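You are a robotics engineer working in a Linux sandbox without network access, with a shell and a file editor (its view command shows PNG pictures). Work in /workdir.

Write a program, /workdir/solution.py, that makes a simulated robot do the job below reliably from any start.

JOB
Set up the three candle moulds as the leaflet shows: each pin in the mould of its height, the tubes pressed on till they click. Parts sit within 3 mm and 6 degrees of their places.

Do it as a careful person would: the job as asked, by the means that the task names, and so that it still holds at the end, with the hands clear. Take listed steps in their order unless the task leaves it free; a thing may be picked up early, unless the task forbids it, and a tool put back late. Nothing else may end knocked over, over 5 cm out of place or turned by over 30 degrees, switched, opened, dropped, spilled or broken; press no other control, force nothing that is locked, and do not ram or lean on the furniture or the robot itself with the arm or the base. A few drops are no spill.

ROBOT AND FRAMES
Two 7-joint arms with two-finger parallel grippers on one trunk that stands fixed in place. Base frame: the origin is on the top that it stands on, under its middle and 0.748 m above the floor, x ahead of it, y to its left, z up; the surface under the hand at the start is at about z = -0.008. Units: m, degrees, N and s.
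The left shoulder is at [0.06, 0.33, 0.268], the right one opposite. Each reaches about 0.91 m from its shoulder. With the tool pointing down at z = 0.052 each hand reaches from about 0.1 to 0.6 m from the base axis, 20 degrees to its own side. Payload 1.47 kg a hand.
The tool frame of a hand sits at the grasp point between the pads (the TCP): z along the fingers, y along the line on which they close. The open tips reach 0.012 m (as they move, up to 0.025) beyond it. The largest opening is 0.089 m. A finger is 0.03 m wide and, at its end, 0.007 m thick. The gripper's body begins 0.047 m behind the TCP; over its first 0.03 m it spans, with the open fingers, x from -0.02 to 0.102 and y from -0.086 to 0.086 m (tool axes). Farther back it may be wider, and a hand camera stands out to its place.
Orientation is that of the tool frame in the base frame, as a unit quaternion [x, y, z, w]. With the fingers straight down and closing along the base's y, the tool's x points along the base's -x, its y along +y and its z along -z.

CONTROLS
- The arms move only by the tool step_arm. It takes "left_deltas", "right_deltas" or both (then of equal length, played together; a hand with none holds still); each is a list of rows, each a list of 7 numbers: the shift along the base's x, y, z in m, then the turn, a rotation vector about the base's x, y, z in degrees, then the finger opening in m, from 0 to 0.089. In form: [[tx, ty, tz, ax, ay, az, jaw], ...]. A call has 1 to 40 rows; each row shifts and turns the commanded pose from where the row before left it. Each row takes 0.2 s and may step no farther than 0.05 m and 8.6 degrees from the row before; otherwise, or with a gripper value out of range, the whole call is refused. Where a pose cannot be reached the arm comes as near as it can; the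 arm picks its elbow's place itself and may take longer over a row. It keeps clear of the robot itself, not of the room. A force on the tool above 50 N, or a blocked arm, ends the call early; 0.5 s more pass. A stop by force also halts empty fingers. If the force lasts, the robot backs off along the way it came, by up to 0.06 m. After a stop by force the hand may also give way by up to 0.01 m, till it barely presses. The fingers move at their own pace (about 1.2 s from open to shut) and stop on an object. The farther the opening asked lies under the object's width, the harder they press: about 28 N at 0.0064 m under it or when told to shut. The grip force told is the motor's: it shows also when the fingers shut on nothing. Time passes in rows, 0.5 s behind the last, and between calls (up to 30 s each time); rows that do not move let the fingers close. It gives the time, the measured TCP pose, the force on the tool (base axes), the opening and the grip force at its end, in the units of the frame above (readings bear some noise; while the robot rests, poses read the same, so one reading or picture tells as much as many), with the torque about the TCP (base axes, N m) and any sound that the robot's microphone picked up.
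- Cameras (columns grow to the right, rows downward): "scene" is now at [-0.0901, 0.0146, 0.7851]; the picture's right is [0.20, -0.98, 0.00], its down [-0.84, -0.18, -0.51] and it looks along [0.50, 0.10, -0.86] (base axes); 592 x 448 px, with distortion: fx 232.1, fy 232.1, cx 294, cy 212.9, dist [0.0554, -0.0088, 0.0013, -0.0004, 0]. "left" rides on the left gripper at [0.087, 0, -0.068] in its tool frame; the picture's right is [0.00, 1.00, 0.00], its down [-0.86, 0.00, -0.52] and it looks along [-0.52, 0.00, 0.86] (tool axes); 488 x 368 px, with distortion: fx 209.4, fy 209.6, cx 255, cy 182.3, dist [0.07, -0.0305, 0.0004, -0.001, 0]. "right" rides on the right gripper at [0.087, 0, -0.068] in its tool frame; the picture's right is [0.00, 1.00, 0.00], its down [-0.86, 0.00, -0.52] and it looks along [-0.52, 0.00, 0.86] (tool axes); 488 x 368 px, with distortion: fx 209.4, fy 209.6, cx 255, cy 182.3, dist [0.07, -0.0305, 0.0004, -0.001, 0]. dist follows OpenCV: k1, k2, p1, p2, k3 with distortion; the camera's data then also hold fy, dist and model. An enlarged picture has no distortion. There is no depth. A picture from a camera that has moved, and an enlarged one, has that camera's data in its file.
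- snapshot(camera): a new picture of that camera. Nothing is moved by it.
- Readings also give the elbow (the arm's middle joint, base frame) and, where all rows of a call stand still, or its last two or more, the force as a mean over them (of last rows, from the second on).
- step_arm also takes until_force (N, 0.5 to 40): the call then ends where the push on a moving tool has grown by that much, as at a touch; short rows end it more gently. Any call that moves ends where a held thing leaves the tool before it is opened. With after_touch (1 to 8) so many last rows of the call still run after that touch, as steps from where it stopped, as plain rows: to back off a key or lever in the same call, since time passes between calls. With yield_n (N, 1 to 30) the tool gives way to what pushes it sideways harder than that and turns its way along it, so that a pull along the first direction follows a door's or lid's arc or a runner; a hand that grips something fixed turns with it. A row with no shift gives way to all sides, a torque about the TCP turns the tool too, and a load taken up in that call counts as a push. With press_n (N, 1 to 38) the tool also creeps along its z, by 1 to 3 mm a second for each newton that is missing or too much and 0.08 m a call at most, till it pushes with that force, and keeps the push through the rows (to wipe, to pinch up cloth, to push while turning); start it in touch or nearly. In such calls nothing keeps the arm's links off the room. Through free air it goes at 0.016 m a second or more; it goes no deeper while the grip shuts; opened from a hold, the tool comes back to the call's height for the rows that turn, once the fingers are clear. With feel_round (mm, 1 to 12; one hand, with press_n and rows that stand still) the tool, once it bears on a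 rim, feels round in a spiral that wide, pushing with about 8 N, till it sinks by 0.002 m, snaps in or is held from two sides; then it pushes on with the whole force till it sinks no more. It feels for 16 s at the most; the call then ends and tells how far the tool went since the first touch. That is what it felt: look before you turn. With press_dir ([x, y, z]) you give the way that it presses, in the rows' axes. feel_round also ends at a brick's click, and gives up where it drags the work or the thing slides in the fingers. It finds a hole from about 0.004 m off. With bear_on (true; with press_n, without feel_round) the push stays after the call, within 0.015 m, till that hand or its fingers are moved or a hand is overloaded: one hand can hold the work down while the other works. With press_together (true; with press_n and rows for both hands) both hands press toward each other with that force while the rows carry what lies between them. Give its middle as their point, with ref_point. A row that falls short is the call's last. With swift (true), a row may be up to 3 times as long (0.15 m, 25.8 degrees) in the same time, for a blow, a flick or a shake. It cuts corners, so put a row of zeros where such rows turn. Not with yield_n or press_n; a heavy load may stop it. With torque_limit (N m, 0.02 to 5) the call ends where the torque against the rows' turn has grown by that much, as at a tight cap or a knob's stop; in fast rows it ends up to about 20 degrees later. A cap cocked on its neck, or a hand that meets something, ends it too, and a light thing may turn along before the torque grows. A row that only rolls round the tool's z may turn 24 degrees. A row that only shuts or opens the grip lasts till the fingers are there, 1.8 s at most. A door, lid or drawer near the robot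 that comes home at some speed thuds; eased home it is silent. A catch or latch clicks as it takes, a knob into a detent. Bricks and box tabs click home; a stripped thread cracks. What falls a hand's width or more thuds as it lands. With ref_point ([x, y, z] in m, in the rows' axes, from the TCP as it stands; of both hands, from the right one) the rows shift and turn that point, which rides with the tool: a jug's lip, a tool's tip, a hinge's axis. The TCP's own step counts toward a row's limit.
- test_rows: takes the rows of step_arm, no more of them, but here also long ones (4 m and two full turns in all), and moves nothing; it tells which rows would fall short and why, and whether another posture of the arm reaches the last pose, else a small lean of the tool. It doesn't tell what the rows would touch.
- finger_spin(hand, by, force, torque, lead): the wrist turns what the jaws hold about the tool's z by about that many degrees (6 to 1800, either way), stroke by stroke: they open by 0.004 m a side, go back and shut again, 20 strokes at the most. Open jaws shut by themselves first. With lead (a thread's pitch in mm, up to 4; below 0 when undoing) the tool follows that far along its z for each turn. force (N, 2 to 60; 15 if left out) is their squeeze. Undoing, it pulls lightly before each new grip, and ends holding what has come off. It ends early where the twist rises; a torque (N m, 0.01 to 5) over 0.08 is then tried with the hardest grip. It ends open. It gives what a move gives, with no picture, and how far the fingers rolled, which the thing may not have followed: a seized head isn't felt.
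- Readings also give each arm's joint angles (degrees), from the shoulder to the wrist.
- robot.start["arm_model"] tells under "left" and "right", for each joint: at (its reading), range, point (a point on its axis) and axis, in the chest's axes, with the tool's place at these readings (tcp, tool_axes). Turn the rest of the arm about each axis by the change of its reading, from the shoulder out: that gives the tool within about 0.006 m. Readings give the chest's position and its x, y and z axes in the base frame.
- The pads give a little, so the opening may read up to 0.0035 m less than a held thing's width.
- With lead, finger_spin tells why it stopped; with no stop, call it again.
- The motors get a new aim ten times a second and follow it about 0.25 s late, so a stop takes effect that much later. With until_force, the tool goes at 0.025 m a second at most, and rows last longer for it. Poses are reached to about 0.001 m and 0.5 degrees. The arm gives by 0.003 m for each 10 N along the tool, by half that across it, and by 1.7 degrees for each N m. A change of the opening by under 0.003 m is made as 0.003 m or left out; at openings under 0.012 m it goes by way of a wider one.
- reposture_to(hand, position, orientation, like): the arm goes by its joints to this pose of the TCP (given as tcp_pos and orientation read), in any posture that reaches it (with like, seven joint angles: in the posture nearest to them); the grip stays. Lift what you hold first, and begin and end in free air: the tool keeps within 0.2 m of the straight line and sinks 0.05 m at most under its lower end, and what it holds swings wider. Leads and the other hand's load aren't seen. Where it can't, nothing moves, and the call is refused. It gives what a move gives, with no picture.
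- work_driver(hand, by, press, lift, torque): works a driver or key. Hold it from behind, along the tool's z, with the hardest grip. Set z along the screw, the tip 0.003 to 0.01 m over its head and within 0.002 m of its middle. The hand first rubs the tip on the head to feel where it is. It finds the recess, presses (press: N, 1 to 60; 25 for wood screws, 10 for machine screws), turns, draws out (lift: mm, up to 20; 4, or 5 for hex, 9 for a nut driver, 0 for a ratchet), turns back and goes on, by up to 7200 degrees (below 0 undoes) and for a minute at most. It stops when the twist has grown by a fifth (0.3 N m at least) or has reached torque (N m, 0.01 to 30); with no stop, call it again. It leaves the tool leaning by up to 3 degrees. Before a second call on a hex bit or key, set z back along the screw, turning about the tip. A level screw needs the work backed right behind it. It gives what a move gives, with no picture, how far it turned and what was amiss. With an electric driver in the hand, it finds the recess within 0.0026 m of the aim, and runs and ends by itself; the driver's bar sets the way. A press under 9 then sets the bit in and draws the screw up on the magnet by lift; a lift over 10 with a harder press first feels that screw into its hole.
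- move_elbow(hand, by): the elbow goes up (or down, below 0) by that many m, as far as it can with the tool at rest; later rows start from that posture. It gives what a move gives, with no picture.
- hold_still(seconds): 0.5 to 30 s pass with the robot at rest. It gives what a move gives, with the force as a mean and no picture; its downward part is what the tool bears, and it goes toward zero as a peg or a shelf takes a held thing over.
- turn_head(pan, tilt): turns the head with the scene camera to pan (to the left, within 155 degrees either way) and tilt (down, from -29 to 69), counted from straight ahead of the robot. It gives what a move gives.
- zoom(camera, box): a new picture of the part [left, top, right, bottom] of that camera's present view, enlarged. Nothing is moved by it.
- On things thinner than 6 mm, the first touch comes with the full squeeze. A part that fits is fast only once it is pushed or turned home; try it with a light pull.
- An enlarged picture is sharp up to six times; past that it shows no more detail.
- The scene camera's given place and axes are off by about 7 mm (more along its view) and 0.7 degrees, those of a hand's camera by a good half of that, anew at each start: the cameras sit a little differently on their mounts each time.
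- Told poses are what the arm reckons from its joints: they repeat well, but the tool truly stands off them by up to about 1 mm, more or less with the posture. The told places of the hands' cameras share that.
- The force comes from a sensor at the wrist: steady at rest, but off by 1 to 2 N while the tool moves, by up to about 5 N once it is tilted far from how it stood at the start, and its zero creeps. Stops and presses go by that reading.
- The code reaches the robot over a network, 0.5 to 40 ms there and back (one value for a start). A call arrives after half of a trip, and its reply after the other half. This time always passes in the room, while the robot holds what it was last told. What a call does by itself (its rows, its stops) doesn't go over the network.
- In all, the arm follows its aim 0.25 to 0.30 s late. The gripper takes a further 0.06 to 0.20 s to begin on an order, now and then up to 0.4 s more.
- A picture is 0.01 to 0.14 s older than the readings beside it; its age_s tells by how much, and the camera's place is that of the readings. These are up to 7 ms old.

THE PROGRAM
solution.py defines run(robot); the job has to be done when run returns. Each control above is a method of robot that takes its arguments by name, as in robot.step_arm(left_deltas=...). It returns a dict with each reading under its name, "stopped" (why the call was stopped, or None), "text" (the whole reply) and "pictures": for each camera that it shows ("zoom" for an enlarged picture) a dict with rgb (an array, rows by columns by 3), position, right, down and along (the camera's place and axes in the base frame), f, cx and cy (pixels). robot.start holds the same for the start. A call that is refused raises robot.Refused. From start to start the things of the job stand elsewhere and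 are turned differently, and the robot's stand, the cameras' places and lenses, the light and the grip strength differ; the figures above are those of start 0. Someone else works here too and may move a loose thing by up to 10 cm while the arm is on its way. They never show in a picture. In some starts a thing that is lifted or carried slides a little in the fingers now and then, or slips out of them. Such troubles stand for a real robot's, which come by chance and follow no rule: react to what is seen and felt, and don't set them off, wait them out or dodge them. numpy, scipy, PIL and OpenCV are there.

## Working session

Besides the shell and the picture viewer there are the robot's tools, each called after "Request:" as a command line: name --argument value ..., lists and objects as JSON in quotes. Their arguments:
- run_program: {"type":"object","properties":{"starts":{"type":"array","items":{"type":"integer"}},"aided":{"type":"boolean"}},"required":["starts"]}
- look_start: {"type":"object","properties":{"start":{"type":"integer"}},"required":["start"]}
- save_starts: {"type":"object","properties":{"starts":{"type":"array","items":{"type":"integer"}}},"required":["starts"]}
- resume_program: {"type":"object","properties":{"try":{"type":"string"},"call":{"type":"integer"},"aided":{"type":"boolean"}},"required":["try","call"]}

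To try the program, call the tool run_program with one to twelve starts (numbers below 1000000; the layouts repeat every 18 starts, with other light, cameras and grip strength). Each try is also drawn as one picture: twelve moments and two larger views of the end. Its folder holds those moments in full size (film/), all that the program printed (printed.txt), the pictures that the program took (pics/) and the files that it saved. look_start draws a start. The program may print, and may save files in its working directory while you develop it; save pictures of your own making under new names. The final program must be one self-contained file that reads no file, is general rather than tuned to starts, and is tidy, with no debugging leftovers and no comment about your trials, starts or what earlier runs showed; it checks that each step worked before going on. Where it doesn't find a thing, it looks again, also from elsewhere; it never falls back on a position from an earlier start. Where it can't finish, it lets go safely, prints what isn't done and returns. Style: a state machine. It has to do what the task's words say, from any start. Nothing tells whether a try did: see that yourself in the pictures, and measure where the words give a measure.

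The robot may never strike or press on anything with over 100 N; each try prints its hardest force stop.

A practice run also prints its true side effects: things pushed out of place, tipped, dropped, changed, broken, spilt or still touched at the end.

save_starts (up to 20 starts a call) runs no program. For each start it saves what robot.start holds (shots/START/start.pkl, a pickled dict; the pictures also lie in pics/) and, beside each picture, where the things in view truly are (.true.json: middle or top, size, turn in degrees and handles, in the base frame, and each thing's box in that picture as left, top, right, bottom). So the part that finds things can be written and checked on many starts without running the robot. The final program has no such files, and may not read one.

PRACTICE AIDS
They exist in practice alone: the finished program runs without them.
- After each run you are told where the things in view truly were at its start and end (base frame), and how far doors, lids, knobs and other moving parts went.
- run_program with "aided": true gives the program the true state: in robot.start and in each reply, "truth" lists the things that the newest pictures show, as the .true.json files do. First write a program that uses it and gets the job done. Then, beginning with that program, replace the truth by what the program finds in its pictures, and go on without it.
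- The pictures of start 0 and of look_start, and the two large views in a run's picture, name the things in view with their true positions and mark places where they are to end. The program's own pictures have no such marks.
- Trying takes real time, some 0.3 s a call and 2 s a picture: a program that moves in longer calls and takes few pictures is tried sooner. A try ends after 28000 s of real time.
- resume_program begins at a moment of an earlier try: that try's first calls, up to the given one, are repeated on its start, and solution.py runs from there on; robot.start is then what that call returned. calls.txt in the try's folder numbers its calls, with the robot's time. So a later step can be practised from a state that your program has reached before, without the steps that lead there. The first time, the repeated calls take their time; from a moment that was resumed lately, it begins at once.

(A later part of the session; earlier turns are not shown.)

```bash
cd /workdir && cat src/a_base.py src/b_parts.py
```

```text
"""Sets up three candle moulds on their plate: plugs, pins, tubes, caps.

The parts are found by matching their outlines to the edges in the hand
cameras' pictures. A state machine takes one part after the other from where
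it lies to its place, and looks again before and after every contact.
"""
import contextlib
import copy
import enum
import functools
import itertools
from typing import NamedTuple

import cv2
import numpy as np
from scipy.spatial import cKDTree
from scipy.spatial.transform import Rotation

MM = 0.001
UP = np.array([0.0, 0.0, 1.0])


# ---------------------------------------------------------------- geometry

def length(v):
    return float(np.linalg.norm(v))


def unit(v):
    return np.asarray(v, float) / max(length(v), 1e-12)


def flat(v):
    """The level part of a vector."""
    return np.asarray(v, float) * [1, 1, 0]


def turn(axis, degrees):
    """The matrix of a turn about an axis."""
    return cv2.Rodrigues(unit(axis) * np.radians(degrees))[0]


def rotation_vector(matrix):
    return Rotation.from_matrix(matrix).as_rotvec()


def angle(a, b):
    """The angle between two vectors, in degrees."""
    return float(np.degrees(np.arccos(np.clip(unit(a) @ unit(b), -1, 1))))


def turn_between(first, second):
    """The turn from one set of axes to another, as a rotation vector in degrees."""
    return np.degrees(rotation_vector(second @ first.T))


def swing(a, b):
    """The shortest turn that takes direction a to direction b."""
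    return turn(np.cross(a, b), angle(a, b))


def heading(v):
    return float(np.degrees(np.arctan2(v[1], v[0])))


def wrap(degrees, period=360.0):
    return (degrees + period / 2) % period - period / 2


def attitude(yaw, lean=0.0):
    """Axes whose z leans from upright towards the heading yaw."""
    return turn(UP, yaw) @ turn([0, 1, 0], lean)


def pointing_down(yaw, tilt=0.0):
    """Tool axes with the camera's side towards yaw; a tilt raises that side."""
    return turn(UP, yaw) @ turn([1, 0, 0], 180) @ turn([0, 1, 0], tilt)


def grid(*axes):
    """All combinations of the values given for each coordinate, one a row."""
    return np.stack(np.meshgrid(*axes, indexing="ij"), -1).reshape(-1, len(axes)).astype(float)


def steps(low, high, step):
    """Even steps from low to high, none longer than step."""
    return np.linspace(low, high, int(np.ceil(abs(high - low) / step - 1e-9)) + 1)


# ------------------------------------------------------------------- parts

KINDS = ("plug", "pin", "tube", "cap")
SIZES = ("small", "medium", "large")
RED, YELLOW, TEAL, GREY, BROWN, MIRROR = range(6)

# Proportions of the kit in mm; its scale is measured on the plate.
TUBE_RADIUS = (17.0, 20.0, 23.0)
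TUBE_LENGTH = (50.0, 65.0, 80.0)
RING_PITCH = 92.0
PLATE_HALF = (140.0, 45.0)
PLATE_THICKNESS = 10.0


def circle(radius, height, count):
    a = np.linspace(0, 2 * np.pi, count, endpoint=False)
    return np.c_[radius * np.cos(a), radius * np.sin(a), np.full(count, height)]


def straight_edges(bars):
    """Points and tangents along straight edges, each given by its two ends."""
    points, tangents = np.zeros((0, 3)), np.zeros((0, 3))
    for start, end in np.array(bars, float):
        along = np.linspace(start, end, int(np.linalg.norm(end - start) ** 0.6) + 2)[1:-1]
        points = np.vstack([points, along])
        tangents = np.vstack([tangents, np.tile(unit(end - start), (len(along), 1))])
    return points, tangents


class Shape:
    """A turned part, with its foot at the origin and z as its axis. Measures are given in mm.

    solids: (inner radius, outer radius, bottom, top) of the rings that it is made of.
    rims: (radius, height) of its round edges.
    bars: the ends of its straight edges.
    """

    def __init__(self, colour, solids, rims, bars=()):
        self.solids = np.array(solids, float) * MM
        self.radius, self.height = self.solids[:, 1].max(), self.solids[:, 3].max()
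        rounds = np.vstack([circle(radius, z, int(1.6 * radius) + 4) for radius, z in rims])
        points, tangents = straight_edges(bars)
        self.points = np.vstack([rounds, points]) * MM
        self.tangents = np.vstack([np.cross(UP, rounds) / np.hypot(*rounds.T[:2])[:, None], tangents])
        self.walls = np.array([(outer, z) for _, outer, bottom, top in solids if top - bottom > 3.5
                               for z in steps(bottom + 1.5, top - 1.5, 3.5)]) * MM
        self.paint = np.vstack([circle((inner + outer) / 2, z, 6) for inner, outer, bottom, top in solids
                                for z in steps(bottom + 1, top - 1, 20)[1:]]) * MM
        self.colours = np.full(len(self.paint), colour)
        self.hull = np.vstack([circle(outer, z, int(outer) + 3) for _, outer, bottom, top in solids
                               for z in steps(bottom, top, 7)]) * MM

    def outline(self, eye):
        """Points and tangents of the edges that show from the eye."""
        radius, z = np.tile(self.walls, (2, 1)).T
        spread = np.arccos(np.clip(radius / (np.hypot(eye[0], eye[1]) + 1e-9), 0, 1))
        a = np.arctan2(eye[1], eye[0]) + spread * np.repeat([1, -1], len(self.walls))
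        sides = np.c_[radius * np.cos(a), radius * np.sin(a), z][spread > 0.3]
        points = np.vstack([self.points, sides])
        tangents = np.vstack([self.tangents, np.tile(UP, (len(sides), 1))])
        shown = ~self.hides(points, eye, -0.3 * MM)
        return points[shown], tangents[shown]

    def hides(self, points, eye, margin):
        """Which points the part, grown by the margin, hides from the eye."""
        inner, outer, bottom, top = (self.solids + np.array([-1, 1, -1, 1]) * margin).T[:, :, None]
        ray = eye - points + 1e-9
        ends = np.array([bottom - points[:, 2], top - points[:, 2]]) / ray[:, 2]
        enter, leave = np.clip(np.sort(ends, axis=0), 0, 1)
        a, b = (ray[:, :2] ** 2).sum(1), (ray[:, :2] * points[:, :2]).sum(1)
        along = np.array([np.clip(-b / a, enter, leave), enter, leave])
        radii = np.sqrt(np.abs(a * along ** 2 + 2 * b * along + (points[:, :2] ** 2).sum(1)))
        return ((leave > enter) & (radii[0] < outer) & (radii.max(0) > inner)).any(0)


class PlateShape:
    """The plate with its three rings: origin in the middle of its top, x towards the large ring."""

    def __init__(self):
        ends = np.array([(1, 1, 0), (1, -1, 0), (-1, -1, 0), (-1, 1, 0)]) * [*PLATE_HALF, 0]
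        points, tangents = straight_edges([(ends[i - 1], ends[i]) for i in range(4)])
        self.border = points * MM, tangents
        self.seats = np.outer([-1, 0, 1], [RING_PITCH * MM, 0, 0])
        self.rings = [shape_of("ring", size) for size in range(3)]
        self.paint = np.vstack([ring.paint + seat for ring, seat in zip(self.rings, self.seats)])
        self.colours = np.concatenate([ring.colours for ring in self.rings])
        self.hull = grid(*(steps(-half, half, 6) for half in PLATE_HALF), [0]) * MM
        self.radius, self.height = PLATE_HALF[0] * MM, 0.0

    def outline(self, eye):
        edges = [self.border]
        for ring, seat in zip(self.rings, self.seats):
            points, tangents = ring.outline(eye - seat)
            edges.append((points + seat, tangents))
        return [np.vstack(rows) for rows in zip(*edges)]


@functools.lru_cache(maxsize=None)
def shape_of(kind, size):
    r, tall = TUBE_RADIUS[size], TUBE_LENGTH[size]
    if kind == "plug":
        return Shape(size, [(0, r + 2.7, 0, 7), (0, r - 2.5, 7, 18.4), (0, r - 5.2, 18.4, 21.4)],
                     [(r + 2.7, 1), (r + 2.7, 6.8), (r - 2.5, 8), (r - 2.5, 18.3), (r - 5.2, 21.4), (3.7, 21.4)])
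    if kind == "pin":
        return Shape(MIRROR, [(0, 2, 0, tall + 16)], [(1.2, 0), (1.2, tall + 16)])
    if kind == "tube":
        return Shape(GREY, [(r - 2, r, 0, tall)], [(r, 0.5), (r - 2, 0), (r, tall - 0.5), (r - 2, tall)])
    if kind == "cap":
        return Shape(size, [(r + 0.7, r + 3.7, 0, 8), (r - 2.3, r + 3.7, 8, 12), (2.4, 7.4, 8, 14)],
                     [(r + 3.7, 0.2), (r + 0.7, 0), (r + 3.7, 11.7), (r - 2.3, 12), (r - 2.3, 8),
                      (7.4, 13.8), (7.4, 8), (2.4, 14)],
                     [((x * 7, y, 12), (x * (r - 2), y, 12)) for x in (-1, 1) for y in (-3, 3)])
    if kind == "stand":
        return Shape(BROWN, [(0, 11, 0, 16)], [(11, 0), (11, 16)])
    if kind == "ring":
        return Shape(size, [(r + 3.5, r + 8, 0, 4.3), (r + 5.5, r + 8, 4.3, 6)],
                     [(r + 8, 0.4), (r + 8, 5.6), (r + 3.5, 4.3), (r + 3.5, 0)])
    return PlateShape()


class Thing:
    """A part of the kit at the place where it is believed to be."""

    def __init__(self, kind, size, foot, axes, scale):
        self.kind, self.size, self.scale = kind, size, scale
        self.foot, self.axes = np.array(foot, float), axes
        self.shape = shape_of(kind, size)
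        self.score = 0.0

    def __str__(self):
        return f"{SIZES[self.size]} {self.kind}"

    @property
    def key(self):
        return self.kind, self.size

    @property
    def axis(self):
        return self.axes[:, 2]

    @property
    def radius(self):
        return self.shape.radius * self.scale

    @property
    def height(self):
        return self.shape.height * self.scale

    @property
    def middle(self):
        return self.foot + self.axis * self.height / 2

    @property
    def top(self):
        return self.foot + self.axis * self.height

    @property
    def hull(self):
        return self.to_world(self.shape.hull)

    @property
    def lies(self):
        """Whether it is on its side."""
        return abs(self.axis[2]) < 0.75

    def to_world(self, points):
        return self.foot + self.scale * np.asarray(points) @ self.axes.T

    def to_own(self, points):
        return (points - self.foot) @ self.axes / self.scale

    def moved(self, shift=0.0, rotation=np.eye(3), about=None):
        """A copy that is turned about a point (its middle if none is given), then shifted."""
        about = self.middle if about is None else about
        other = copy.copy(self)
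        other.foot, other.axes = about + rotation @ (self.foot - about) + shift, rotation @ self.axes
        return other

    def facing(self, direction):
        """If both ends of the part are alike, the one towards the direction is taken as its top."""
        if self.kind in ("pin", "tube") and self.axis @ direction < 0:
            return self.moved(0, turn(self.axes[:, 0], 180))
        return self

    def outline(self, eye):
        points, tangents = self.shape.outline(self.to_own(eye))
        return self.to_world(points), tangents @ self.axes.T

    def hides(self, points, eye):
        return self.shape.hides(self.to_own(points), self.to_own(eye), 0.3 * MM)
```

```bash
cd /workdir && cat src/c_vision.py
```

```text
# ------------------------------------------------------------------ gripper

FULL_OPENING = 0.089

# Low and high corners, in tool axes, of boxes round the gripper's body, its camera and the wrist.
BODY_BOXES = np.array([[[-40, -65, -160], [40, 65, -60]], [[20, -50, -130], [115, 50, -47]],
                       [[-50, -50, -300], [50, 50, -150]]]) * MM


class Pose(NamedTuple):
    """The place and the axes of a tool."""

    tcp: np.ndarray
    axes: np.ndarray

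    def shifted(self, shift):
        return Pose(self.tcp + shift, self.axes)

    def backed(self, distance):
        return self.shifted(-distance * self.axes[:, 2])

    def at_height(self, height):
        return self.shifted(UP * (height - self.tcp[2]))

    def no_lower(self, height):
        return self.at_height(max(height, self.tcp[2]))

    def rolled(self, degrees):
        return Pose(self.tcp, self.axes @ turn(UP, degrees))

    def to_world(self, thing):
        return thing.moved(self.tcp, self.axes, np.zeros(3))

    def to_tool(self, thing):
        return thing.moved(-self.tcp, self.axes.T, self.tcp)


def finger_reach(jaw):
    """How far the fingertips stand out beyond the TCP; their linkage swings on an arc."""
    return np.sqrt(0.055 ** 2 - (jaw / 2 - 0.009) ** 2) - 0.030


def finger_boxes(jaw):
    """Low and high corners, in tool axes, of boxes round the fingers."""
    boxes = np.array([[[-15, 0, -45], [15, 7, 0]], [[-15, 0, -45], [15, 14, -9]],
                      [[-16, 0, -64], [16, 30, -42]], [[-18, 8, -100], [18, 56, -56]]]) * MM
    boxes += [0, jaw / 2, finger_reach(jaw)]
    return np.vstack([boxes, np.sort(boxes * [1, -1, 1], axis=1)])


def corners(box):
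    return grid(*box.T)


# ------------------------------------------------------------------- seeing

DIRECTIONS = 12
TILE = 0.08
FIXED = 1e-4


def ramp(value, low, high):
    return np.clip((value - low) / (high - low), 0, 1)


def find_edges(rgb):
    """Sub-pixel places and normal angles of a picture's sharp edges."""
    image = rgb.astype(np.float32)
    level = cv2.GaussianBlur(image, (0, 0), 4) + 40
    image = cv2.GaussianBlur(image, (0, 0), 1.1)
    du, dv = (cv2.Sobel(image, -1, *order, scale=1 / 8) / level for order in ((1, 0), (0, 1)))
    straight, diagonal = (du * du - dv * dv).mean(2), (2 * du * dv).mean(2)
    normal, strength = np.arctan2(diagonal, straight) / 2, np.sqrt(np.hypot(straight, diagonal))
    rows, columns = np.indices(strength.shape, dtype=np.float32)
    cos, sin = np.cos(normal), np.sin(normal)
    far_back, back, ahead, far_ahead = (cv2.remap(strength, columns + t * cos, rows + t * sin, cv2.INTER_LINEAR)
                                        for t in (-3, -1, 1, 3))
    grain = max(2.5 * np.percentile(strength, 35), 0.005)
    crest = (strength > back) & (strength >= ahead) & (strength - np.minimum(far_back, far_ahead) > grain)
    _, chain, stats, _ = cv2.connectedComponentsWithStats(crest.astype(np.uint8))
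    crest &= stats[chain, cv2.CC_STAT_AREA] >= 6
    offset = 0.5 * (back - ahead)[crest] / (back + ahead - 2 * strength - 1e-9)[crest]
    return np.c_[columns[crest] + offset * cos[crest], rows[crest] + offset * sin[crest]], normal[crest]


def find_colours(rgb):
    """For each colour of the kit, how well each pixel goes with it (0 to 1)."""
    r, g, b = np.log(cv2.blur(rgb.astype(np.float32), (3, 3)) + 8).transpose(2, 0, 1)
    warm, blue = r - g, b - g
    red = ramp(warm + 0.3 * blue, 0.2, 0.4)
    yellow = ramp(-blue, 0.35, 0.55) * (1 - red)
    teal = ramp(-warm, 0.13, 0.28)
    grey = (1 - red) * (1 - teal) * ramp(blue, -0.65, -0.4)
    brown = ramp(warm - 0.5 * blue, -0.1, 0.25) * (1 - red) * ramp(blue, -0.85, -0.65)
    return np.array([red, yellow, teal, grey, brown, np.ones_like(red)])


def edge_keys(pixels, normals):
    """Coordinates in which edges are near each other if both their places and their ways are."""
    return np.c_[pixels, 8 * np.cos(2 * normals), 8 * np.sin(2 * normals)]


class View:
    """An enlarged picture of a hand's camera, with its edges and colours."""

    def __init__(self, picture, mount_error, pose, jaw):
        self.rgb = np.asarray(picture["rgb"])
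        self.focal, self.centre = picture["f"], np.array([picture["cx"], picture["cy"]])
        self.told_eye = np.array(picture["position"])
        self.told_axes = Rotation.from_matrix(np.c_[picture["right"], picture["down"], picture["along"]]).as_matrix()
        self.correct(mount_error)
        self.free = np.zeros(self.rgb.shape[:2], np.uint8)
        self.free[3:-3, 3:-3] = 1
        for box in finger_boxes(jaw) + [[-0.7 * MM], [0.7 * MM]]:
            pixels = self.project(pose.tcp + corners(box) @ pose.axes.T)[0]
            cv2.fillConvexPoly(self.free, cv2.convexHull(pixels.round().astype(np.int32)), 0)
        self.edges, self.normals = find_edges(self.rgb)
        self.tree = cKDTree(edge_keys(self.edges, self.normals))
        self.colours = find_colours(self.rgb)

    def correct(self, mount_error):
        """Allows for the camera's shift and turn on its mount, given in its own axes."""
        self.eye = self.told_eye + self.told_axes @ mount_error[:3]
        self.axes = self.told_axes @ cv2.Rodrigues(mount_error[3:])[0]

    def distances(self):
        """For each direction, the pixels from every point to the next edge that runs that way."""
        maps = []
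        rows, columns = self.cells(self.edges)
        for index in range(DIRECTIONS):
            near = np.abs(wrap(np.degrees(self.normals) - 180 * index / DIRECTIONS, 180)) < 18
            blank = np.ones_like(self.free)
            blank[rows[near], columns[near]] = 0
            maps.append(cv2.distanceTransform(blank, cv2.DIST_L2, 3))
        return np.array(maps)

    def project(self, points):
        """The pixels of points, and the size of a pixel at their distance."""
        local = (points - self.eye) @ self.axes
        pixel = np.maximum(local[..., 2], 0.01) / self.focal
        return local[..., :2] / pixel[..., None] + self.centre, pixel

    def cells(self, pixels):
        height, width = self.free.shape
        whole = (pixels + 0.5).astype(int)
        return np.clip(whole[..., 1], 0, height - 1), np.clip(whole[..., 0], 0, width - 1)

    def shows(self, points):
        return self.free[self.cells(self.project(points)[0])] > 0

    def unhidden(self, points, others):
        clear = np.ones(len(points), bool)
        for other in others:
            clear &= ~other.hides(points, self.eye)
        return clear

    def trace(self, points, tangents):
        """Pixels, normal angles and pixel sizes of points on edges."""
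        pixels, size = self.project(points)
        way = self.project(points + 0.1 * MM * tangents)[0] - pixels
        return pixels, np.arctan2(way[:, 0], -way[:, 1]), size

    def match(self, points, tangents, tolerance):
        """Pairs points on edges with the picture's edges.

        Gives how well each one is met (0 to 1), how far its edge lies off across
        its way (m), and the direction in space that this is measured along.
        """
        pixels, normals, size = self.trace(points, tangents)
        distance, index = self.tree.query(edge_keys(pixels, normals))
        across = np.c_[np.cos(normals), np.sin(normals)]
        offset = ((np.vstack([self.edges, self.centre])[index] - pixels) * across).sum(1) * size
        slope = np.c_[across, -((pixels - self.centre) * across).sum(1) / self.focal] @ self.axes.T
        return np.exp(-(np.maximum(distance - 0.7, 0) / np.maximum(tolerance / size, 1.3)) ** 2), offset, slope

    def visible_outline(self, thing, others):
        points, tangents = thing.outline(self.eye)
        seen = self.shows(points) & self.unhidden(points, others)
        return points[seen], tangents[seen]

    def scan(self, thing, shifts, tolerance, others):
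        """Sums and counts of edge and colour agreement for the thing at each of the shifts."""
        origin, size = self.project(thing.middle)
        offsets = (self.project(thing.middle + shifts)[0] - origin)[:, None]
        points, tangents = thing.outline(self.eye)
        chosen = np.flatnonzero(self.unhidden(points, others))[::1 + len(points) // 90]
        pixels, normals, _ = self.trace(points[chosen], tangents[chosen])
        ways = np.round(normals / np.pi * DIRECTIONS).astype(int) % DIRECTIONS
        edge_cells = self.cells(pixels + offsets)
        spots = thing.to_world(thing.shape.paint)
        clear = self.unhidden(spots, others)
        paint_cells = self.cells(self.project(spots[clear])[0] + offsets)
        edges = np.maximum(1 - (self.distances[(ways, *edge_cells)] / max(tolerance / size, 2)) ** 2, 0)
        paint = self.colours[(thing.shape.colours[clear], *paint_cells)]
        edge_free, paint_free = self.free[edge_cells], self.free[paint_cells]
        return np.array([(edges * edge_free).sum(1), edge_free.sum(1), (paint * paint_free).sum(1), paint_free.sum(1)])


def rating(edges, edge_count, paint, paint_count):
    """How well a thing is seen (0 to 1), from sums and counts of edge and colour agreement."""
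    return edges / (edge_count + 8) * ramp((paint + 1) / (paint_count + 1), 0.15, 0.7)


def rate(thing, views, others=()):
    totals = np.zeros(4)
    for view in views:
        met = view.match(*view.visible_outline(thing, others), 0.7 * MM)[0]
        paint = thing.to_world(thing.shape.paint)
        seen = view.shows(paint) & view.unhidden(paint, others)
        painted = view.colours[(thing.shape.colours, *view.cells(view.project(paint)[0]))][seen]
        totals += met.sum(), len(met), painted.sum(), len(painted)
    return float(rating(*totals))


def freedom(shift, tilt, scale=FIXED, axes=np.eye(3)):
    """How firmly a fit holds to its first guess: spreads in mm and degrees along the axes, and of the scale."""
    firmness = np.eye(7) / scale ** 2
    firmness[:3, :3] = axes / np.square(np.multiply(shift, MM)) @ axes.T
    firmness[3:6, 3:6] = axes / np.square(np.radians(tilt)) @ axes.T
    return firmness


def fit(thing, views, firmness, reach, others=(), pivot=None, mount_error=None):
    """The thing, moved till its outline lies on the edges that are within reach.

    With a mount error, that is fitted as well, in place.
    """
    prior = np.diag(np.repeat([0, 1 / 0.005 ** 2, 1 / 0.01 ** 2], [7, 3, 3]))
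    prior[:7, :7] = firmness
    count = 7 if mount_error is None else 13
    pivot = thing.middle if pivot is None else pivot
    change = np.zeros(13)
    for tolerance in np.geomspace(reach, 0.5 * MM, 7 if mount_error is None else 24):
        normal, pull = prior.copy(), -prior @ change
        for view in views:
            points, tangents = view.visible_outline(thing, others)
            met, offset, slope = view.match(points, tangents, tolerance)
            weight = met / ((0.5 * MM) ** 2 + view.project(points)[1] ** 2 + tolerance ** 2)
            lever = points - pivot
            effect = np.c_[slope, np.cross(lever, slope), (lever * slope).sum(1),
                           -slope @ view.axes, np.cross(slope, points - view.eye) @ view.axes]
            normal += effect.T @ (effect * weight[:, None])
            pull += effect.T @ (offset * weight)
        step = np.linalg.solve(normal[:count, :count], pull[:count])
        change[:count] += step
        thing = thing.moved(step[:3] + step[6] * (thing.foot - pivot), cv2.Rodrigues(step[3:6])[0], pivot)
        thing.scale *= 1 + step[6]
        pivot = pivot + step[:3]
        if mount_error is not None:
            mount_error += step[7:]
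            for view in views:
                view.correct(mount_error)
    thing.score = rate(thing, views, others)
    return thing


def end_contrast(pin, views, others, top=True):
    """How plainly the pin's sides show just short of one end and not beyond it (-1 to 1)."""
    shares = []
    for start in (-13, 2):
        beyond = (start + np.arange(11)) * MM
        axis_points = pin.top + np.outer(beyond, pin.axis) if top else pin.foot - np.outer(beyond, pin.axis)
        met, weight = 0.0, 2.0
        for view in views:
            sideways = np.cross(unit(view.eye - axis_points[5]), pin.axis)
            points = np.vstack([axis_points + side * pin.radius * unit(sideways) for side in (1, -1)])
            points = points[view.shows(points) & view.unhidden(points, others)]
            met += sideways @ sideways * view.match(points, pin.axis, 0.7 * MM)[0].sum()
            weight += sideways @ sideways * len(points)
        shares.append(met / weight)
    return shares[0] - shares[1]


def centred(pin, views, others):
    """A lying pin, slid along itself to where both its ends show best, and scored by the worse one."""
    slid = [pin.moved(pin.axis * by) for by in steps(-18 * MM, 18 * MM, 2 * MM)]
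    contrasts = np.array([[end_contrast(other, views, others, top) for top in (False, True)] for other in slid])
    best = contrasts.sum(1).argmax()
    slid[best].score = min(*contrasts[best], pin.score)
    return slid[best]


def promise(guess, shifts, views, tolerance, others):
    """How well the guess roughly goes with the views at each of the shifts."""
    return rating(*sum(view.scan(guess, shifts, tolerance, others) for view in views))


def search(guesses, shifts, views, spacing, firmness, others=(), tries=4):
    """Fits of the most promising of the guesses at the shifts, best first."""
    leads, hiding = [], others if np.abs(shifts).max() < TILE / 2 else ()
    for guess in guesses:
        scores = promise(guess, shifts, views, 1.1 * spacing, hiding)
        if guess.kind == "pin":  # Other straight edges run on beyond a pin's ends.
            for way in (-1, 1):
                scores -= 0.4 * promise(guess.moved(way * guess.height * guess.axis), shifts, views, 1.1 * spacing, ())
        leads.append((scores.max(), guess.moved(shifts[scores.argmax()])))
    tried = []
    for _, lead in sorted(leads, key=lambda pair: -pair[0]):
        ends = lead.hull[::7]
        if all(np.abs(ends - other.hull[::7]).max() > 1.5 * spacing for other in tried):
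            tried.append(lead)
        if len(tried) == tries * (4 if lead.kind == "pin" else 1):
            break
    fits = [fit(lead, views, firmness, spacing, others) for lead in tried]
    fits = [centred(thing, views, others) if thing.kind == "pin" else thing for thing in fits]
    return sorted(fits, key=lambda thing: -thing.score)


def level_shifts(reach, spacing):
    return grid(steps(-reach, reach, spacing), steps(-reach, reach, spacing), [0])


# --------------------------------------------------------------- searching

RESTING = freedom((20, 20, 4), (6, 6, 30))
UPRIGHT = freedom((20, 20, 2), (FIXED, FIXED, 30))

# The ways in which each kind may lie on a level top, as (heading, lean).
REST_POSES = {
    "plug": [(0, 0), (0, 180)] + [(yaw, 114) for yaw in range(0, 360, 24)],
    "pin": [(yaw, 90) for yaw in range(0, 180, 6)],
    "tube": [(0, 0)] + [(yaw, 90) for yaw in range(0, 180, 10)],
    "cap": [(yaw, lean) for yaw in range(0, 180, 20) for lean in (0, 90, 180)],
    "stand": [(0, 0)],
    "ring": [(0, 0)],
}


def laid_down(kind, size, scale, spot, axes):
    """A part with its middle over the spot and its lowest point level with it."""
    thing = Thing(kind, size, np.zeros(3), axes, scale)
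    return thing.moved(spot - flat(thing.middle) - UP * thing.hull[:, 2].min())


def sweep(kind, size, scale, spots, views, others=(), tries=8):
    """Fits of a part that lies in the tile round any of the spots, best first."""
    poses = [laid_down(kind, size, scale, 0, attitude(*pose)) for pose in REST_POSES[kind]]
    guesses = [pose.moved(spot) for spot in spots for pose in poses]
    firmness = RESTING if kind in KINDS else UPRIGHT
    return search(guesses, level_shifts(TILE / 2, 4 * MM), views, 4 * MM, firmness, others, tries)


def tumble(part, views, others):
    """The best fits of a part near its place: with its top up, on its side, and with its top down. A pin only lies."""
    shifts = grid(steps(-16, 16, 4), steps(-16, 16, 4), steps(-16, 24, 4)) * MM
    families = [[(yaw, lean) for lean in leans for yaw in steps(0, 360, 18 / max(np.sin(np.radians(lean)), 0.05))[1:]]
                for leans in ((0, 18, 36), (54, 72, 90, 108, 126), (144, 162, 180))]
    if part.kind == "pin":
        families = [grid(heading(part.axis) + steps(-25, 25, 5), steps(70, 110, 10))]
    for family in families:
        guesses = [part.moved(0, attitude(yaw, lean) @ part.axes.T) for yaw, lean in family]
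        yield search(guesses, shifts, views, 4 * MM, freedom((9, 9, 9), (15, 15, 15)), others, tries=3)[0]


def tiles(centre, reach):
    return centre + level_shifts(reach - TILE / 2, TILE)


def find_plate(views, centre, scale=None):
    """The plate that best joins two rings of different colours, or None."""
    rings = [ring for size in range(3) for ring in sweep("ring", size, scale or 1.0, tiles(centre, 0.32), views, tries=4)]
    firmness = freedom((20, 20, 1), (FIXED, FIXED, 5), FIXED if scale else 0.05)
    plates = []
    for first, second in itertools.combinations(rings, 2):
        pitch = flat(second.foot - first.foot) / max(second.size - first.size, FIXED)
        measured = np.linalg.norm(pitch) / (RING_PITCH * MM)
        if 0.82 < measured < 1.18:
            middle = flat(first.foot + pitch * (1 - first.size)) + UP * centre[2]
            plates.append(fit(Thing("plate", 0, middle, attitude(heading(pitch)), scale or measured), views, firmness, 5 * MM))
    return max((plate for plate in plates if plate.score > 0.3), key=lambda plate: plate.score, default=None)


def standing_pin(size, foot, scale, views, others):
    """A pin of one length, fitted to one that stands loosely on this foot and scored by how its top end shows."""
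    upright, pivot = Thing("pin", size, foot, np.eye(3), scale), foot + UP * 7 * MM
    guesses = [upright.moved(0, turn(lean, length(lean)), pivot) for lean in level_shifts(7.5, 1.5) if length(lean) < 8]
    guesses.sort(key=lambda guess: -promise(guess, np.zeros((1, 3)), views, 1.6 * MM, others))
    firmness = freedom((0.5, 0.5, FIXED), (4, 4, FIXED))
    pin = max((fit(guess, views, firmness, 1.5 * MM, others, pivot) for guess in guesses[:3]), key=lambda pin: pin.score)
    pin.score = end_contrast(pin, views, others)
    return pin
```

```bash
cd /workdir && cat src/d_arm.py
```

```text
# --------------------------------------------------------------------- arms

class Trouble(Exception):
    """A step has not worked out."""


class OutOfReach(Trouble):
    """The arm cannot take a pose."""


USUAL = np.radians([0, 0, 0, 120, 0, 57, 0])
TURNED_OVER = np.radians([46, -20, -35, 160, 155, -40, 0])  # Reaches close to the arm's own column.

# The joint angles, high over the table, by which an arm changes from the first posture to the second.
WRIST_TURN = np.radians([[55, -22, 0, 135, *wrist] for wrist in ((0, 62, 80), (0, 0, 80), (165, 0, -85), (165, -62, -85))])


def is_turned_over(joints):
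    return joints[4] > np.radians(80) and joints[5] < np.radians(10)


class Arm:
    """The kinematics of one arm."""

    def __init__(self, start, side):
        model, chest = start["arm_model"][side], np.array(start["chest position"])
        self.home = np.radians(model["at"])
        self.limits = np.radians(np.add(model["range"], np.outer([6, 6, 6, 3, 6, 6, 12], [1, -1]))).T
        self.points = model["point"] + chest
        self.directions = [unit(axis) for axis in model["axis"]]
        self.tool = Pose(model["tcp"] + chest, np.transpose(model["tool_axes"]))
        self.shoulder = self.points[0]

    def azimuth(self, point):
        return heading(point - self.shoulder)

    def forward(self, joints):
        """The tool's pose, and how it shifts and turns with each joint."""
        rotation, shift, points, directions = np.eye(3), np.zeros(3), [], []
        for direction, point, change in zip(self.directions, self.points, joints - self.home):
            points.append(rotation @ point + shift)
            directions.append(rotation @ direction)
            own = cv2.Rodrigues(direction * change)[0]
            rotation, shift = rotation @ own, shift + rotation @ (point - own @ point)
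        pose = Pose(rotation @ self.tool.tcp + shift, rotation @ self.tool.axes)
        return pose, np.c_[np.cross(directions, pose.tcp - points), directions].T

    def settle(self, pose, joints):
        """Joint angles that reach the pose in the same posture as the given ones, or None."""
        wanted, weights = joints, np.repeat([1, 0.3], 3)
        kept = np.array([0, 0, not is_turned_over(joints), 0, 1, 0, 0])
        for count in range(60):
            reached, rates = self.forward(joints)
            rates = rates * weights[:, None]
            error = np.r_[pose.tcp - reached.tcp, rotation_vector(pose.axes @ reached.axes.T)] * weights
            damping = 1e-3 if count < 15 else 1e-5
            step = np.linalg.solve(rates.T @ rates + damping * np.diag(kept + 1),
                                   rates.T @ error + damping * kept * (wanted - joints))
            joints = np.clip(joints + step / max(np.abs(step).max() / 0.4, 1), *self.limits)
            if count > 15 and np.abs(step).max() < 1e-3:
                break
        return joints if length(error) < MM else None

    def solve(self, pose, posture):
        """Joint angles that reach the pose in one of the postures, or None."""
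        sense = self.directions[0][2]
        joints = posture.copy()
        joints[0] += sense * np.radians(self.azimuth(pose.backed(0.25).tcp))
        twist = self.forward(joints)[0].axes.T @ pose.axes
        joints[6] = sense * np.arctan2(twist[1, 0] - twist[0, 1], twist[0, 0] + twist[1, 1])
        return self.settle(pose, joints)

    def postures(self, *poses):
        """The postures in which all the poses are reached; the wrist is turned over only where it has to be."""
        def serves(posture, roll=0):
            return all(self.solve(pose.rolled(roll), posture) is not None for pose in poses)

        if serves(USUAL):
            return [USUAL]
        close = length(flat(poses[0].tcp - self.shoulder)) < 0.25 and not serves(USUAL, 180)
        return [TURNED_OVER] if close and serves(TURNED_OVER) else []


class Hand:
    """One arm's gripper and camera."""

    def __init__(self, robot, side):
        self.robot, self.side = robot, side
        self.outward = 1 if side == "left" else -1
        self.arm = Arm(robot.start, side)
        self.jaw, self.parked = FULL_OPENING, False
        self.held, self.held_width = None, 0.0
        self.clicks = 0
        self.height_error = 0.0
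        self.read(robot.start)
        self.lens = robot.start["pictures"][side]
        self.eye = (self.lens["position"] - self.pose.tcp) @ self.pose.axes
        self.eye_axes = self.pose.axes.T @ np.c_[self.lens["right"], self.lens["down"], self.lens["along"]]
        self.mount_error = np.zeros(6)

    def read(self, reply):
        names = "tcp_pos", "orientation", "joint angles", "wrist_force", "moment"
        tcp, orientation, joints, force, moment = (np.array(reply[f"{self.side}_{name}"], float) for name in names)
        self.pose = Pose(tcp - UP * self.height_error, Rotation.from_quat(orientation).as_matrix())
        self.joints, self.wrench = np.radians(joints), np.array([force, moment])
        self.width, self.squeeze = reply[f"{self.side}_grip_width"], reply[f"{self.side}_gripper_force"]
        self.stopped = reply["stopped"] or ""
        self.listen(reply)

    def listen(self, reply):
        self.clicks += any(sound in str(reply.get("heard")) for sound in ("snap", "click"))

    @property
    def load(self):
        """The held part, in the base frame."""
        return self.pose.to_world(self.held)

    def boxes(self, jaw=None):
        """Boxes, in tool axes, round the gripper and what it holds."""
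        load = [[self.held.hull.min(0), self.held.hull.max(0)]] if self.held else np.zeros((0, 2, 3))
        return np.vstack([finger_boxes(self.width if jaw is None else jaw), BODY_BOXES, load])

    def look(self, point, span):
        """An enlarged picture that takes in about the span round the point."""
        lens = self.lens
        ray = ((point - self.pose.tcp) @ self.pose.axes - self.eye) @ self.eye_axes
        height, width = lens["rgb"].shape[:2]
        last = np.array([width - 1, height - 1])
        half = np.clip(span / ray[2] * lens["f"] / height, 1 / 6, 0.9) * last / 2
        middle = np.clip(lens["f"] * ray[:2] / ray[2] + [lens["cx"], lens["cy"]], half, last - half)
        reply = self.robot.zoom(camera=self.side, box=np.r_[middle - half, middle + half].round(1).tolist())
        self.listen(reply)
        picture = reply["pictures"]["zoom"]
        picture = dict(picture, position=picture["position"] - UP * self.height_error)
        return View(picture, self.mount_error, self.pose, self.width)

    def viewpoint(self, point, yaw):
        """A pose whose camera looks down on the point from high up on the side given by yaw."""
        axes = pointing_down(yaw, -12)
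        return Pose(point + 0.42 * attitude(yaw, 28)[:, 2] - axes @ self.eye, axes)

    def play(self, rows, **options):
        rows = [[*map(float, row), float(self.jaw)] for row in rows]
        try:
            reply = self.robot.step_arm(**{f"{self.side}_deltas": rows}, **options)
        except self.robot.Refused as refusal:
            raise Trouble(f"a move of the {self.side} hand was refused") from refusal
        self.read(reply)
        if any("out of reach" in name for name in reply):
            raise OutOfReach(f"the {self.side} arm fell short")

    def rows_through(self, poses, pace):
        rows = []
        for first, second in zip([self.pose, *poses], poses):
            shift, rotation = second.tcp - first.tcp, turn_between(first.axes, second.axes)
            count = int(max(length(shift) / pace, length(rotation) / 8)) + 1
            rows += [np.r_[shift, rotation] / count] * count
        return rows if len(rows) <= 40 else self.rows_through(poses, 1.3 * pace)

    def move(self, *poses, pace=0.03):
        """Goes through the poses in straight lines."""
        self.play(self.rows_through(poses, pace))
        interrupted = self.stopped
        self.check_hold()
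        if "left the tool" in interrupted:
            self.play(self.rows_through(poses[-1:], pace))
            interrupted = self.stopped
        if interrupted:
            raise Trouble(f"the {self.side} hand met something")

    def feel(self, *poses, pace=0.003):
        """Goes through the poses slowly, and tells whether it has stopped at a touch."""
        self.play(self.rows_through(poses, pace), until_force=4.0)
        touched = "force" in self.stopped
        self.check_hold()
        return touched

    def swing_to(self, pose, joints):
        """Goes to the pose by the joints, and tells whether the robot has agreed to."""
        try:
            self.read(self.robot.reposture_to(hand=self.side, position=pose.tcp.tolist(), like=np.degrees(joints).tolist(),
                                              orientation=Rotation.from_matrix(pose.axes).as_quat().tolist()))
        except self.robot.Refused:
            return False
        self.check_hold()
        if length(self.pose.tcp - pose.tcp) > 0.01:
            raise Trouble(f"the {self.side} hand stopped on its way")
        return True

    def creep(self, unloaded, next_step, twist=False):
        """From a touch, makes small steps by the load that is felt, then takes the load off.

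        next_step gets the force and the torque, and gives a shift in mm or None at the end.
        With twist, the held part is turned to and fro after each step.
        """
        start, ordered = self.pose.tcp, np.zeros(3)
        turns = np.outer([6, 6, -6, -6, -6, -6, 6, 6, 0] if twist else [0], [0, 0, 0, 0, 0, 1])
        pivot = dict(ref_point=(self.load.foot - start).tolist()) if twist else {}
        for _ in range(24):
            shift = next_step(*(self.wrench - unloaded))
            if shift is None:
                break
            self.play([np.r_[shift * MM, 0, 0, 0], *turns], **pivot)
            ordered = self.pose.tcp - start if self.stopped else ordered + shift * MM
        self.play(self.rows_through([self.pose.shifted(self.pose.tcp - start - ordered)], 0.01))
        self.check_hold()

    def push(self, unloaded, limit, height, twist=False):
        """Pushes down, giving way sideways, till the force or the TCP's height is reached or something clicks."""
        clicks = self.clicks

        def next_step(force, _):
            if force[2] > limit or self.clicks > clicks or self.pose.tcp[2] < height:
                return None
            return np.clip(0.3 * flat(force), -2, 2) - UP * np.clip(0.7 * (limit - force[2]) + 1, 1.5, 3)

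        self.creep(unloaded, next_step, twist)

    def edge_in(self, unloaded, height):
        """Slides a part that has caught on a rim off it, under a light load, till the TCP is at the height.

        The torque shows where it bears. A plug has to go away from there, a tube or a cap towards it.
        """
        def next_step(force, torque):
            if self.pose.tcp[2] < height:
                return None
            torque = torque - np.cross(self.load.foot - self.pose.tcp, force)
            bearing = np.cross(UP, torque) / max(force[2], 3) / self.held.radius
            sideways = (-0.7 if self.held.kind == "plug" else 0.7) * bearing + 0.15 * flat(force)
            return np.clip(sideways, -1, 1) - UP * np.clip((3.5 - force[2]) / 2.5, -1, 1.4)

        self.creep(unloaded, next_step)

    def set_jaw(self, jaw):
        if abs(jaw - self.jaw) > 0.5 * MM:
            self.jaw = min(jaw, FULL_OPENING)
            self.play([np.zeros(6)])

    def take(self, part, width):
        """Closes the fingers on a part that is this wide between them; plugs are soft and get a light grip."""
        self.set_jaw(width - 8 * MM if part.kind == "plug" else 0.0)
        if not max(width - 4.5 * MM, width / 2) < self.width < width + 2.5 * MM:
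            return False
        part = self.pose.to_tool(part).facing([-1, 0, -1])
        self.held = part.moved([0, -part.middle[1], 0], swing(part.axis, part.axis * [1, 0, 1]))
        self.held_width = self.width
        return True

    def release(self):
        self.held = None
        self.set_jaw(self.width + 16 * MM)

    def rest(self):
        """Lets the hand settle, and checks that it still holds its part."""
        self.read(self.robot.hold_still(seconds=0.5))
        self.check_hold()

    def check_hold(self):
        if self.held and (self.squeeze < 3 or "left the tool" in self.stopped):
            self.read(self.robot.hold_still(seconds=1.5))
        if self.held and self.width < self.held_width - 2.5 * MM:
            raise Dropped(self)


class Dropped(Trouble):
    """A part is no longer between the fingers."""

    def __init__(self, hand):
        super().__init__(f"the {hand.held} slipped out of the {hand.side} hand")
        self.part, hand.held = hand.load, None
```

```bash
cd /workdir && cat src/e_bench.py
```

```text
# -------------------------------------------------------------------- bench

SEEN = 0.25
REGION = 0.2
LEAFLET_HEIGHT = 0.28
TRAY_RIM = 13 * MM


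def gaps(boxes, pose, points):
    """The least distance from the points to each of a tool's boxes; below zero inside."""
    local = (points - pose.tcp) @ pose.axes
    beyond = np.maximum(boxes[:, None, 0] - local, local - boxes[:, None, 1])
    return (np.linalg.norm(np.maximum(beyond, 0), axis=2) + np.minimum(beyond.max(2), 0)).min(1)


def lowest(boxes, pose):
    """The height of the lowest corner of a tool's boxes."""
    return pose.tcp[2] + (boxes * pose.axes[2]).min(1).sum(1).min()


def apart(first, second):
    """The level distance between the middles of two things."""
    return length(flat(first.middle - second.middle))


def righted(part):
    """The part, made plumb if it nearly is."""
    part = part.facing(UP)
    plumb = UP * np.sign(part.axis[2])
    if angle(part.axis, plumb) < 6:
        return part.moved(0, swing(part.axis, plumb), part.foot if part.kind == "pin" else None)
    return part


class Bench:
    """What is known of the things on the table."""

    def __init__(self, arms):
        self.plate, self.stands, self.parts, self.mounted = None, [], {}, set()
        self.table = 0.0
        self.back = 0.35
        posts = [(flat(arm.shoulder), 0.07) for arm in arms] + [([0.03, 0, 0], 0.045)]
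        self.posts = np.vstack([circle(radius, z, 24) + foot for foot, radius in posts for z in steps(0, 0.2, 0.02)])

    def things(self, but=None):
        parts = [part for part in self.parts.values() if not but or part.key != but.key]
        return parts + [stand for stand in self.stands if stand is not but]

    def loose(self):
        return [part for key, part in self.parts.items() if key not in self.mounted]

    def obstacles(self):
        return np.vstack([self.posts] + [thing.hull for thing in filter(None, [self.plate, *self.things()])])

    def place(self, kind, size):
        """A part where the leaflet shows it."""
        height = {"ring": 0, "plug": 0, "pin": 7, "tube": 7, "cap": TUBE_LENGTH[size] - 1}[kind] * MM
        plate = self.plate
        return Thing(kind, size, plate.to_world(plate.shape.seats[size] + UP * height), plate.axes, plate.scale)

    def base(self, kind, size):
        """What a part goes on."""
        return self.place("ring", size) if kind == "plug" else self.parts["tube" if kind == "cap" else "plug", size]

    def sits(self, part, slack=1.0):
        """Whether a part is as the leaflet shows it. A pin leans in its plug till the cap is on."""
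        place, part = self.place(*part.key), part.facing(UP)
        spin = wrap(heading(part.axes[:, 0]) - heading(place.axes[:, 0]), 180) if part.kind == "cap" else 0
        return (length(flat(part.foot - place.foot)) < 6 * MM and abs(part.middle[2] - place.middle[2]) < 2.5 * MM * slack
                and angle(part.axis, UP) < (9 if part.kind == "pin" else 4 * slack) and abs(spin) < 4)

    def holders(self):
        """The things that a pin may stand in."""
        return [thing for thing in self.things() if thing.kind in ("stand", "plug") and thing.axis[2] > 0.9]

    def holder(self, part):
        if part.kind == "pin" and not part.lies:
            return next((holder for holder in self.holders() if apart(holder, part) < 0.01), None)
        return None

    def free_holders(self):
        taken = [self.holder(part) for part in self.parts.values()]
        return [holder for holder in self.holders() if holder not in taken]

    def update(self, old, new):
        """Notes where a thing has been seen; a pin that stands in it goes with it."""
        for key, part in self.parts.items():
            if part is old:
                self.parts[key] = new
            elif part.kind == "pin" and old.kind in ("stand", "plug") and apart(part, old) < 0.01:
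                self.parts[key] = part.moved(flat(new.middle - part.foot))
        self.stands = [new if stand is old else stand for stand in self.stands]

    def move_plate(self, plate):
        """Notes where the plate has been seen; what is mounted on it goes with it."""
        for key in self.mounted:
            self.parts[key] = self.parts[key].moved(plate.foot - self.plate.foot, plate.axes @ self.plate.axes.T,
                                                    self.plate.foot)
        self.plate = plate
        self.table = plate.foot[2] - PLATE_THICKNESS * MM * plate.scale

    def sight(self, thing, views, reach=12 * MM, hiding=()):
        """The thing as the views show it near its last place, or None. It takes two views to tell its height."""
        spins = range(-20, 21, 10) if thing.lies else range(-80, 81, 20) if thing.kind == "cap" else [0]
        guesses = [thing.moved(0, turn(UP if thing.lies else thing.axis, spin)) for spin in spins]
        spacing = min(reach, 3 * MM)
        shift = 9 if reach > spacing else reach / MM
        tilt = FIXED if thing.kind not in KINDS else 3 if thing.lies or len(views) > 1 else 0.5
        firmness = freedom((shift, shift, 3 if len(views) > 1 else 0.3), (tilt, tilt, 20))
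        best = search(guesses, level_shifts(reach, spacing), views, spacing, firmness, [*self.things(thing), *hiding], 2)[0]
        return best if best.score > SEEN else None

    def study(self, part, views):
        """The part as the views show it, however it lies and whatever it rests on; or None."""
        def evidence(thing):
            edges = sum(len(view.visible_outline(thing, others)[0]) for view in views)
            return edges * (thing.score - SEEN) * (1.25 if thing is near else 1)

        near, others = self.sight(part, views), self.things(part)
        fits = [near, *(self.sight(guess, views, 3 * MM) for guess in tumble(part, views, others))]
        return max(filter(None, fits), key=evidence, default=None)

    def follow(self, part, views, reach):
        """Looks for a loose part near its last place, and tells whether it is there."""
        anchor = self.holder(part) or part
        seen = self.sight(anchor, views, reach)
        if seen:
            self.update(anchor, seen)
        return seen is not None

    def pins_in(self, holder, views, least=SEEN):
        """The lengths of pin that are seen to stand in a holder, the likeliest first."""
        floor = holder.to_world(UP * (7 * MM if holder.kind == "plug" else 0))
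        others = [thing for thing in self.things() if self.holder(thing) is not holder]
        pins = [standing_pin(size, floor, holder.scale, views, others) for size in range(3)]
        return sorted((pin for pin in pins if pin.score > least), key=lambda pin: -pin.score)

    def note_stands(self, centre, views):
        """Notes where the pins' stands are in the region round the centre."""
        free = self.free_holders()
        self.stands = [stand for stand in self.stands if stand not in free or length(flat(stand.foot - centre)) > REGION]
        for stand in sweep("stand", 0, self.plate.scale, tiles(flat(centre) + UP * (self.table + 2 * MM), REGION), views):
            if stand.score > 0.85 * SEEN and all(apart(stand, other) > 0.02 for other in self.stands):
                self.stands.append(stand)

    def candidates(self, keys, centre, views, heights):
        """What looks like these parts in the region round the centre, at these heights over the table; best first."""
        spots = [spot for z in heights for spot in tiles(flat(centre) + UP * (self.table + z), REGION)]
        found = []
        if any(kind == "pin" for kind, _ in keys):
            self.note_stands(centre, views)
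            found = [pin for holder in self.free_holders() for pin in self.pins_in(holder, views, SEEN / 2)]
        for key in keys:
            if key[0] != "pin" or len(keys) == 1:
                found += [part for part in sweep(*key, self.plate.scale, spots, views, self.things()) if part.score > SEEN]
        return sorted((part for part in found if part.key in keys), key=lambda part: -part.score)

    def is_new(self, part, refuted=()):
        """Whether a candidate is not just a known thing that looks much the same."""
        alike = ("plug", "cap") if part.kind in ("plug", "cap") else (part.kind,)
        if "plug" in alike and apart(part, self.place("ring", part.size)) < 0.01:
            return False
        if part.kind == "pin" and part.lies:
            off_border = (np.abs(self.plate.to_own(part.hull)[:, :2]) / MM - PLATE_HALF).max(1)
            if np.median(np.abs(off_border)) < 5:
                return False
        return all(apart(part, other) > max(0.6 * (part.radius + other.radius), 0.01)
                   for other in [*self.parts.values(), *refuted] if other.kind in alike)

    def room_behind(self, boxes, pose):
        """How far the boxes keep from the leaflet and from what else lies behind the work."""
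        x, _, z = (pose.tcp + np.vstack([corners(box) for box in boxes]) @ pose.axes.T - UP * self.table).T
        return np.maximum(self.back + 0.7 * z - x, z - LEAFLET_HEIGHT).min()

    def is_clear(self, boxes, poses):
        """Whether the boxes pass well clear of everything in all the poses."""
        obstacles = self.obstacles()
        return all(lowest(boxes, pose) > self.table + 0.035 and self.room_behind(boxes, pose) > 0
                   and gaps(boxes, pose, obstacles).min() > 0.016 for pose in poses)

    def awkwardness(self, hand, pose, jaw, obstacles):
        """A cost that grows as the hand comes close to things, and a little with the twist of its wrist."""
        boxes = np.vstack([finger_boxes(jaw), BODY_BOXES])
        crowding = np.exp(-np.maximum(gaps(boxes, pose, obstacles), -0.02) / (5 * MM))
        return (crowding[:-len(BODY_BOXES)].sum() + 4 * crowding[-len(BODY_BOXES):].sum()
                + ramp(self.table - lowest(boxes, pose), -0.01, 0.02) * 3
                + 0.5 * np.exp(-self.room_behind(boxes, pose) / 0.015)
                + (wrap(heading(pose.axes[:, 0]) - hand.arm.azimuth(pose.tcp)) / 600) ** 2)


# ------------------------------------------------------------------- grasps

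class Grasp(NamedTuple):
    pose: Pose
    width: float
    opening: float


def end_grasp(part, axes, spare=16 * MM):
    """The grasp with these tool axes on the end of the part that faces the tool."""
    by_top = axes[:, 2] @ part.axis < 0
    width = 2 * part.scale * part.shape.solids[1, 1] if part.kind == "plug" and by_top else 2 * part.radius
    depth = 20 * MM if part.kind in ("pin", "tube") else 10.5 * MM * part.scale
    tips = part.top - part.axis * depth if by_top else part.foot + part.axis * depth
    return Grasp(Pose(tips, axes).backed(finger_reach(width)), width, width + spare)


def side_grasp(part, inset, table, spare):
    """The grasp from above on a lying part, near its foot, which leaves its top to the other hand."""
    width, point = 2 * part.radius, part.foot + part.axis * inset
    tips = point - UP * (5.5 * MM if part.kind == "pin" else np.clip(point[2] - table - TRAY_RIM, 4 * MM, 8 * MM))
    return Grasp(Pose(tips, pointing_down(heading(-part.axis))).backed(finger_reach(width)), width, width + spare)


def grasps(part, table):
    """The ways of taking a part from above."""
    part = righted(part)
    spares = np.array([16, 11, 6] if part.kind != "pin" else [18, 9] if part.lies else [20]) * MM
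    if not part.lies:
        upward = part.axis * np.sign(part.axis[2])
        lean = swing(UP, upward if angle(UP, upward) > 10 else UP)
        return [end_grasp(part, lean @ pointing_down(yaw), spare) for yaw in range(0, 360, 15) for spare in spares]
    ends = part, part.facing(-part.axis)
    insets = steps(max(part.height - 42 * MM, 5 * MM), 5 * MM, 12 * MM)
    return [side_grasp(end, inset, table, spare) for end in ends for inset in insets for spare in spares]


def difference(first, second):
    """How far two poses are apart, in mm and degrees taken together."""
    return length(first.tcp - second.tcp) / MM + length(turn_between(first.axes, second.axes))


def placing(held, place, axes):
    """The pose, turned as little as may be from the axes, that brings a held part to the place."""
    axes = swing(axes @ held.axis, place.axis) @ axes
    if held.kind == "cap":
        axes = turn(UP, wrap(heading(place.axes[:, 0]) - heading(axes @ held.axes[:, 0]), 180)) @ axes
    return Pose(place.foot - axes @ held.foot, axes)


def sight_load(hand, view):
    """Corrects, from a view, how the part sits between the hand's fingers. A pin is too thin for that."""
    load, (tcp, axes) = hand.load, hand.pose
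    if load.kind == "pin":
        return
    pads = tcp + axes[:, 2] * 0.014
    firmness = freedom((2, 0.5, 1.5), (15, 3, 1) if hand.held.lies else (1, 3, 15), axes=axes)
    near = fit(load, [view], firmness, 2.5 * MM, pivot=pads)
    guesses = [load.moved(0, turn(axes[:, 1], tilt), pads) for tilt in range(-24, 25, 8)]
    shifts = grid(steps(-12, 12, 3), [0], steps(-6, 15, 3)) * MM @ axes.T
    slid = search(guesses, shifts, [view], 3 * MM, freedom((9, 0.5, 9), (1, 9, 15), axes=axes), tries=2)[0]
    best = slid if slid.score > 1.2 * near.score else near
    if best.score > SEEN:
        hand.held = hand.pose.to_tool(best)
```

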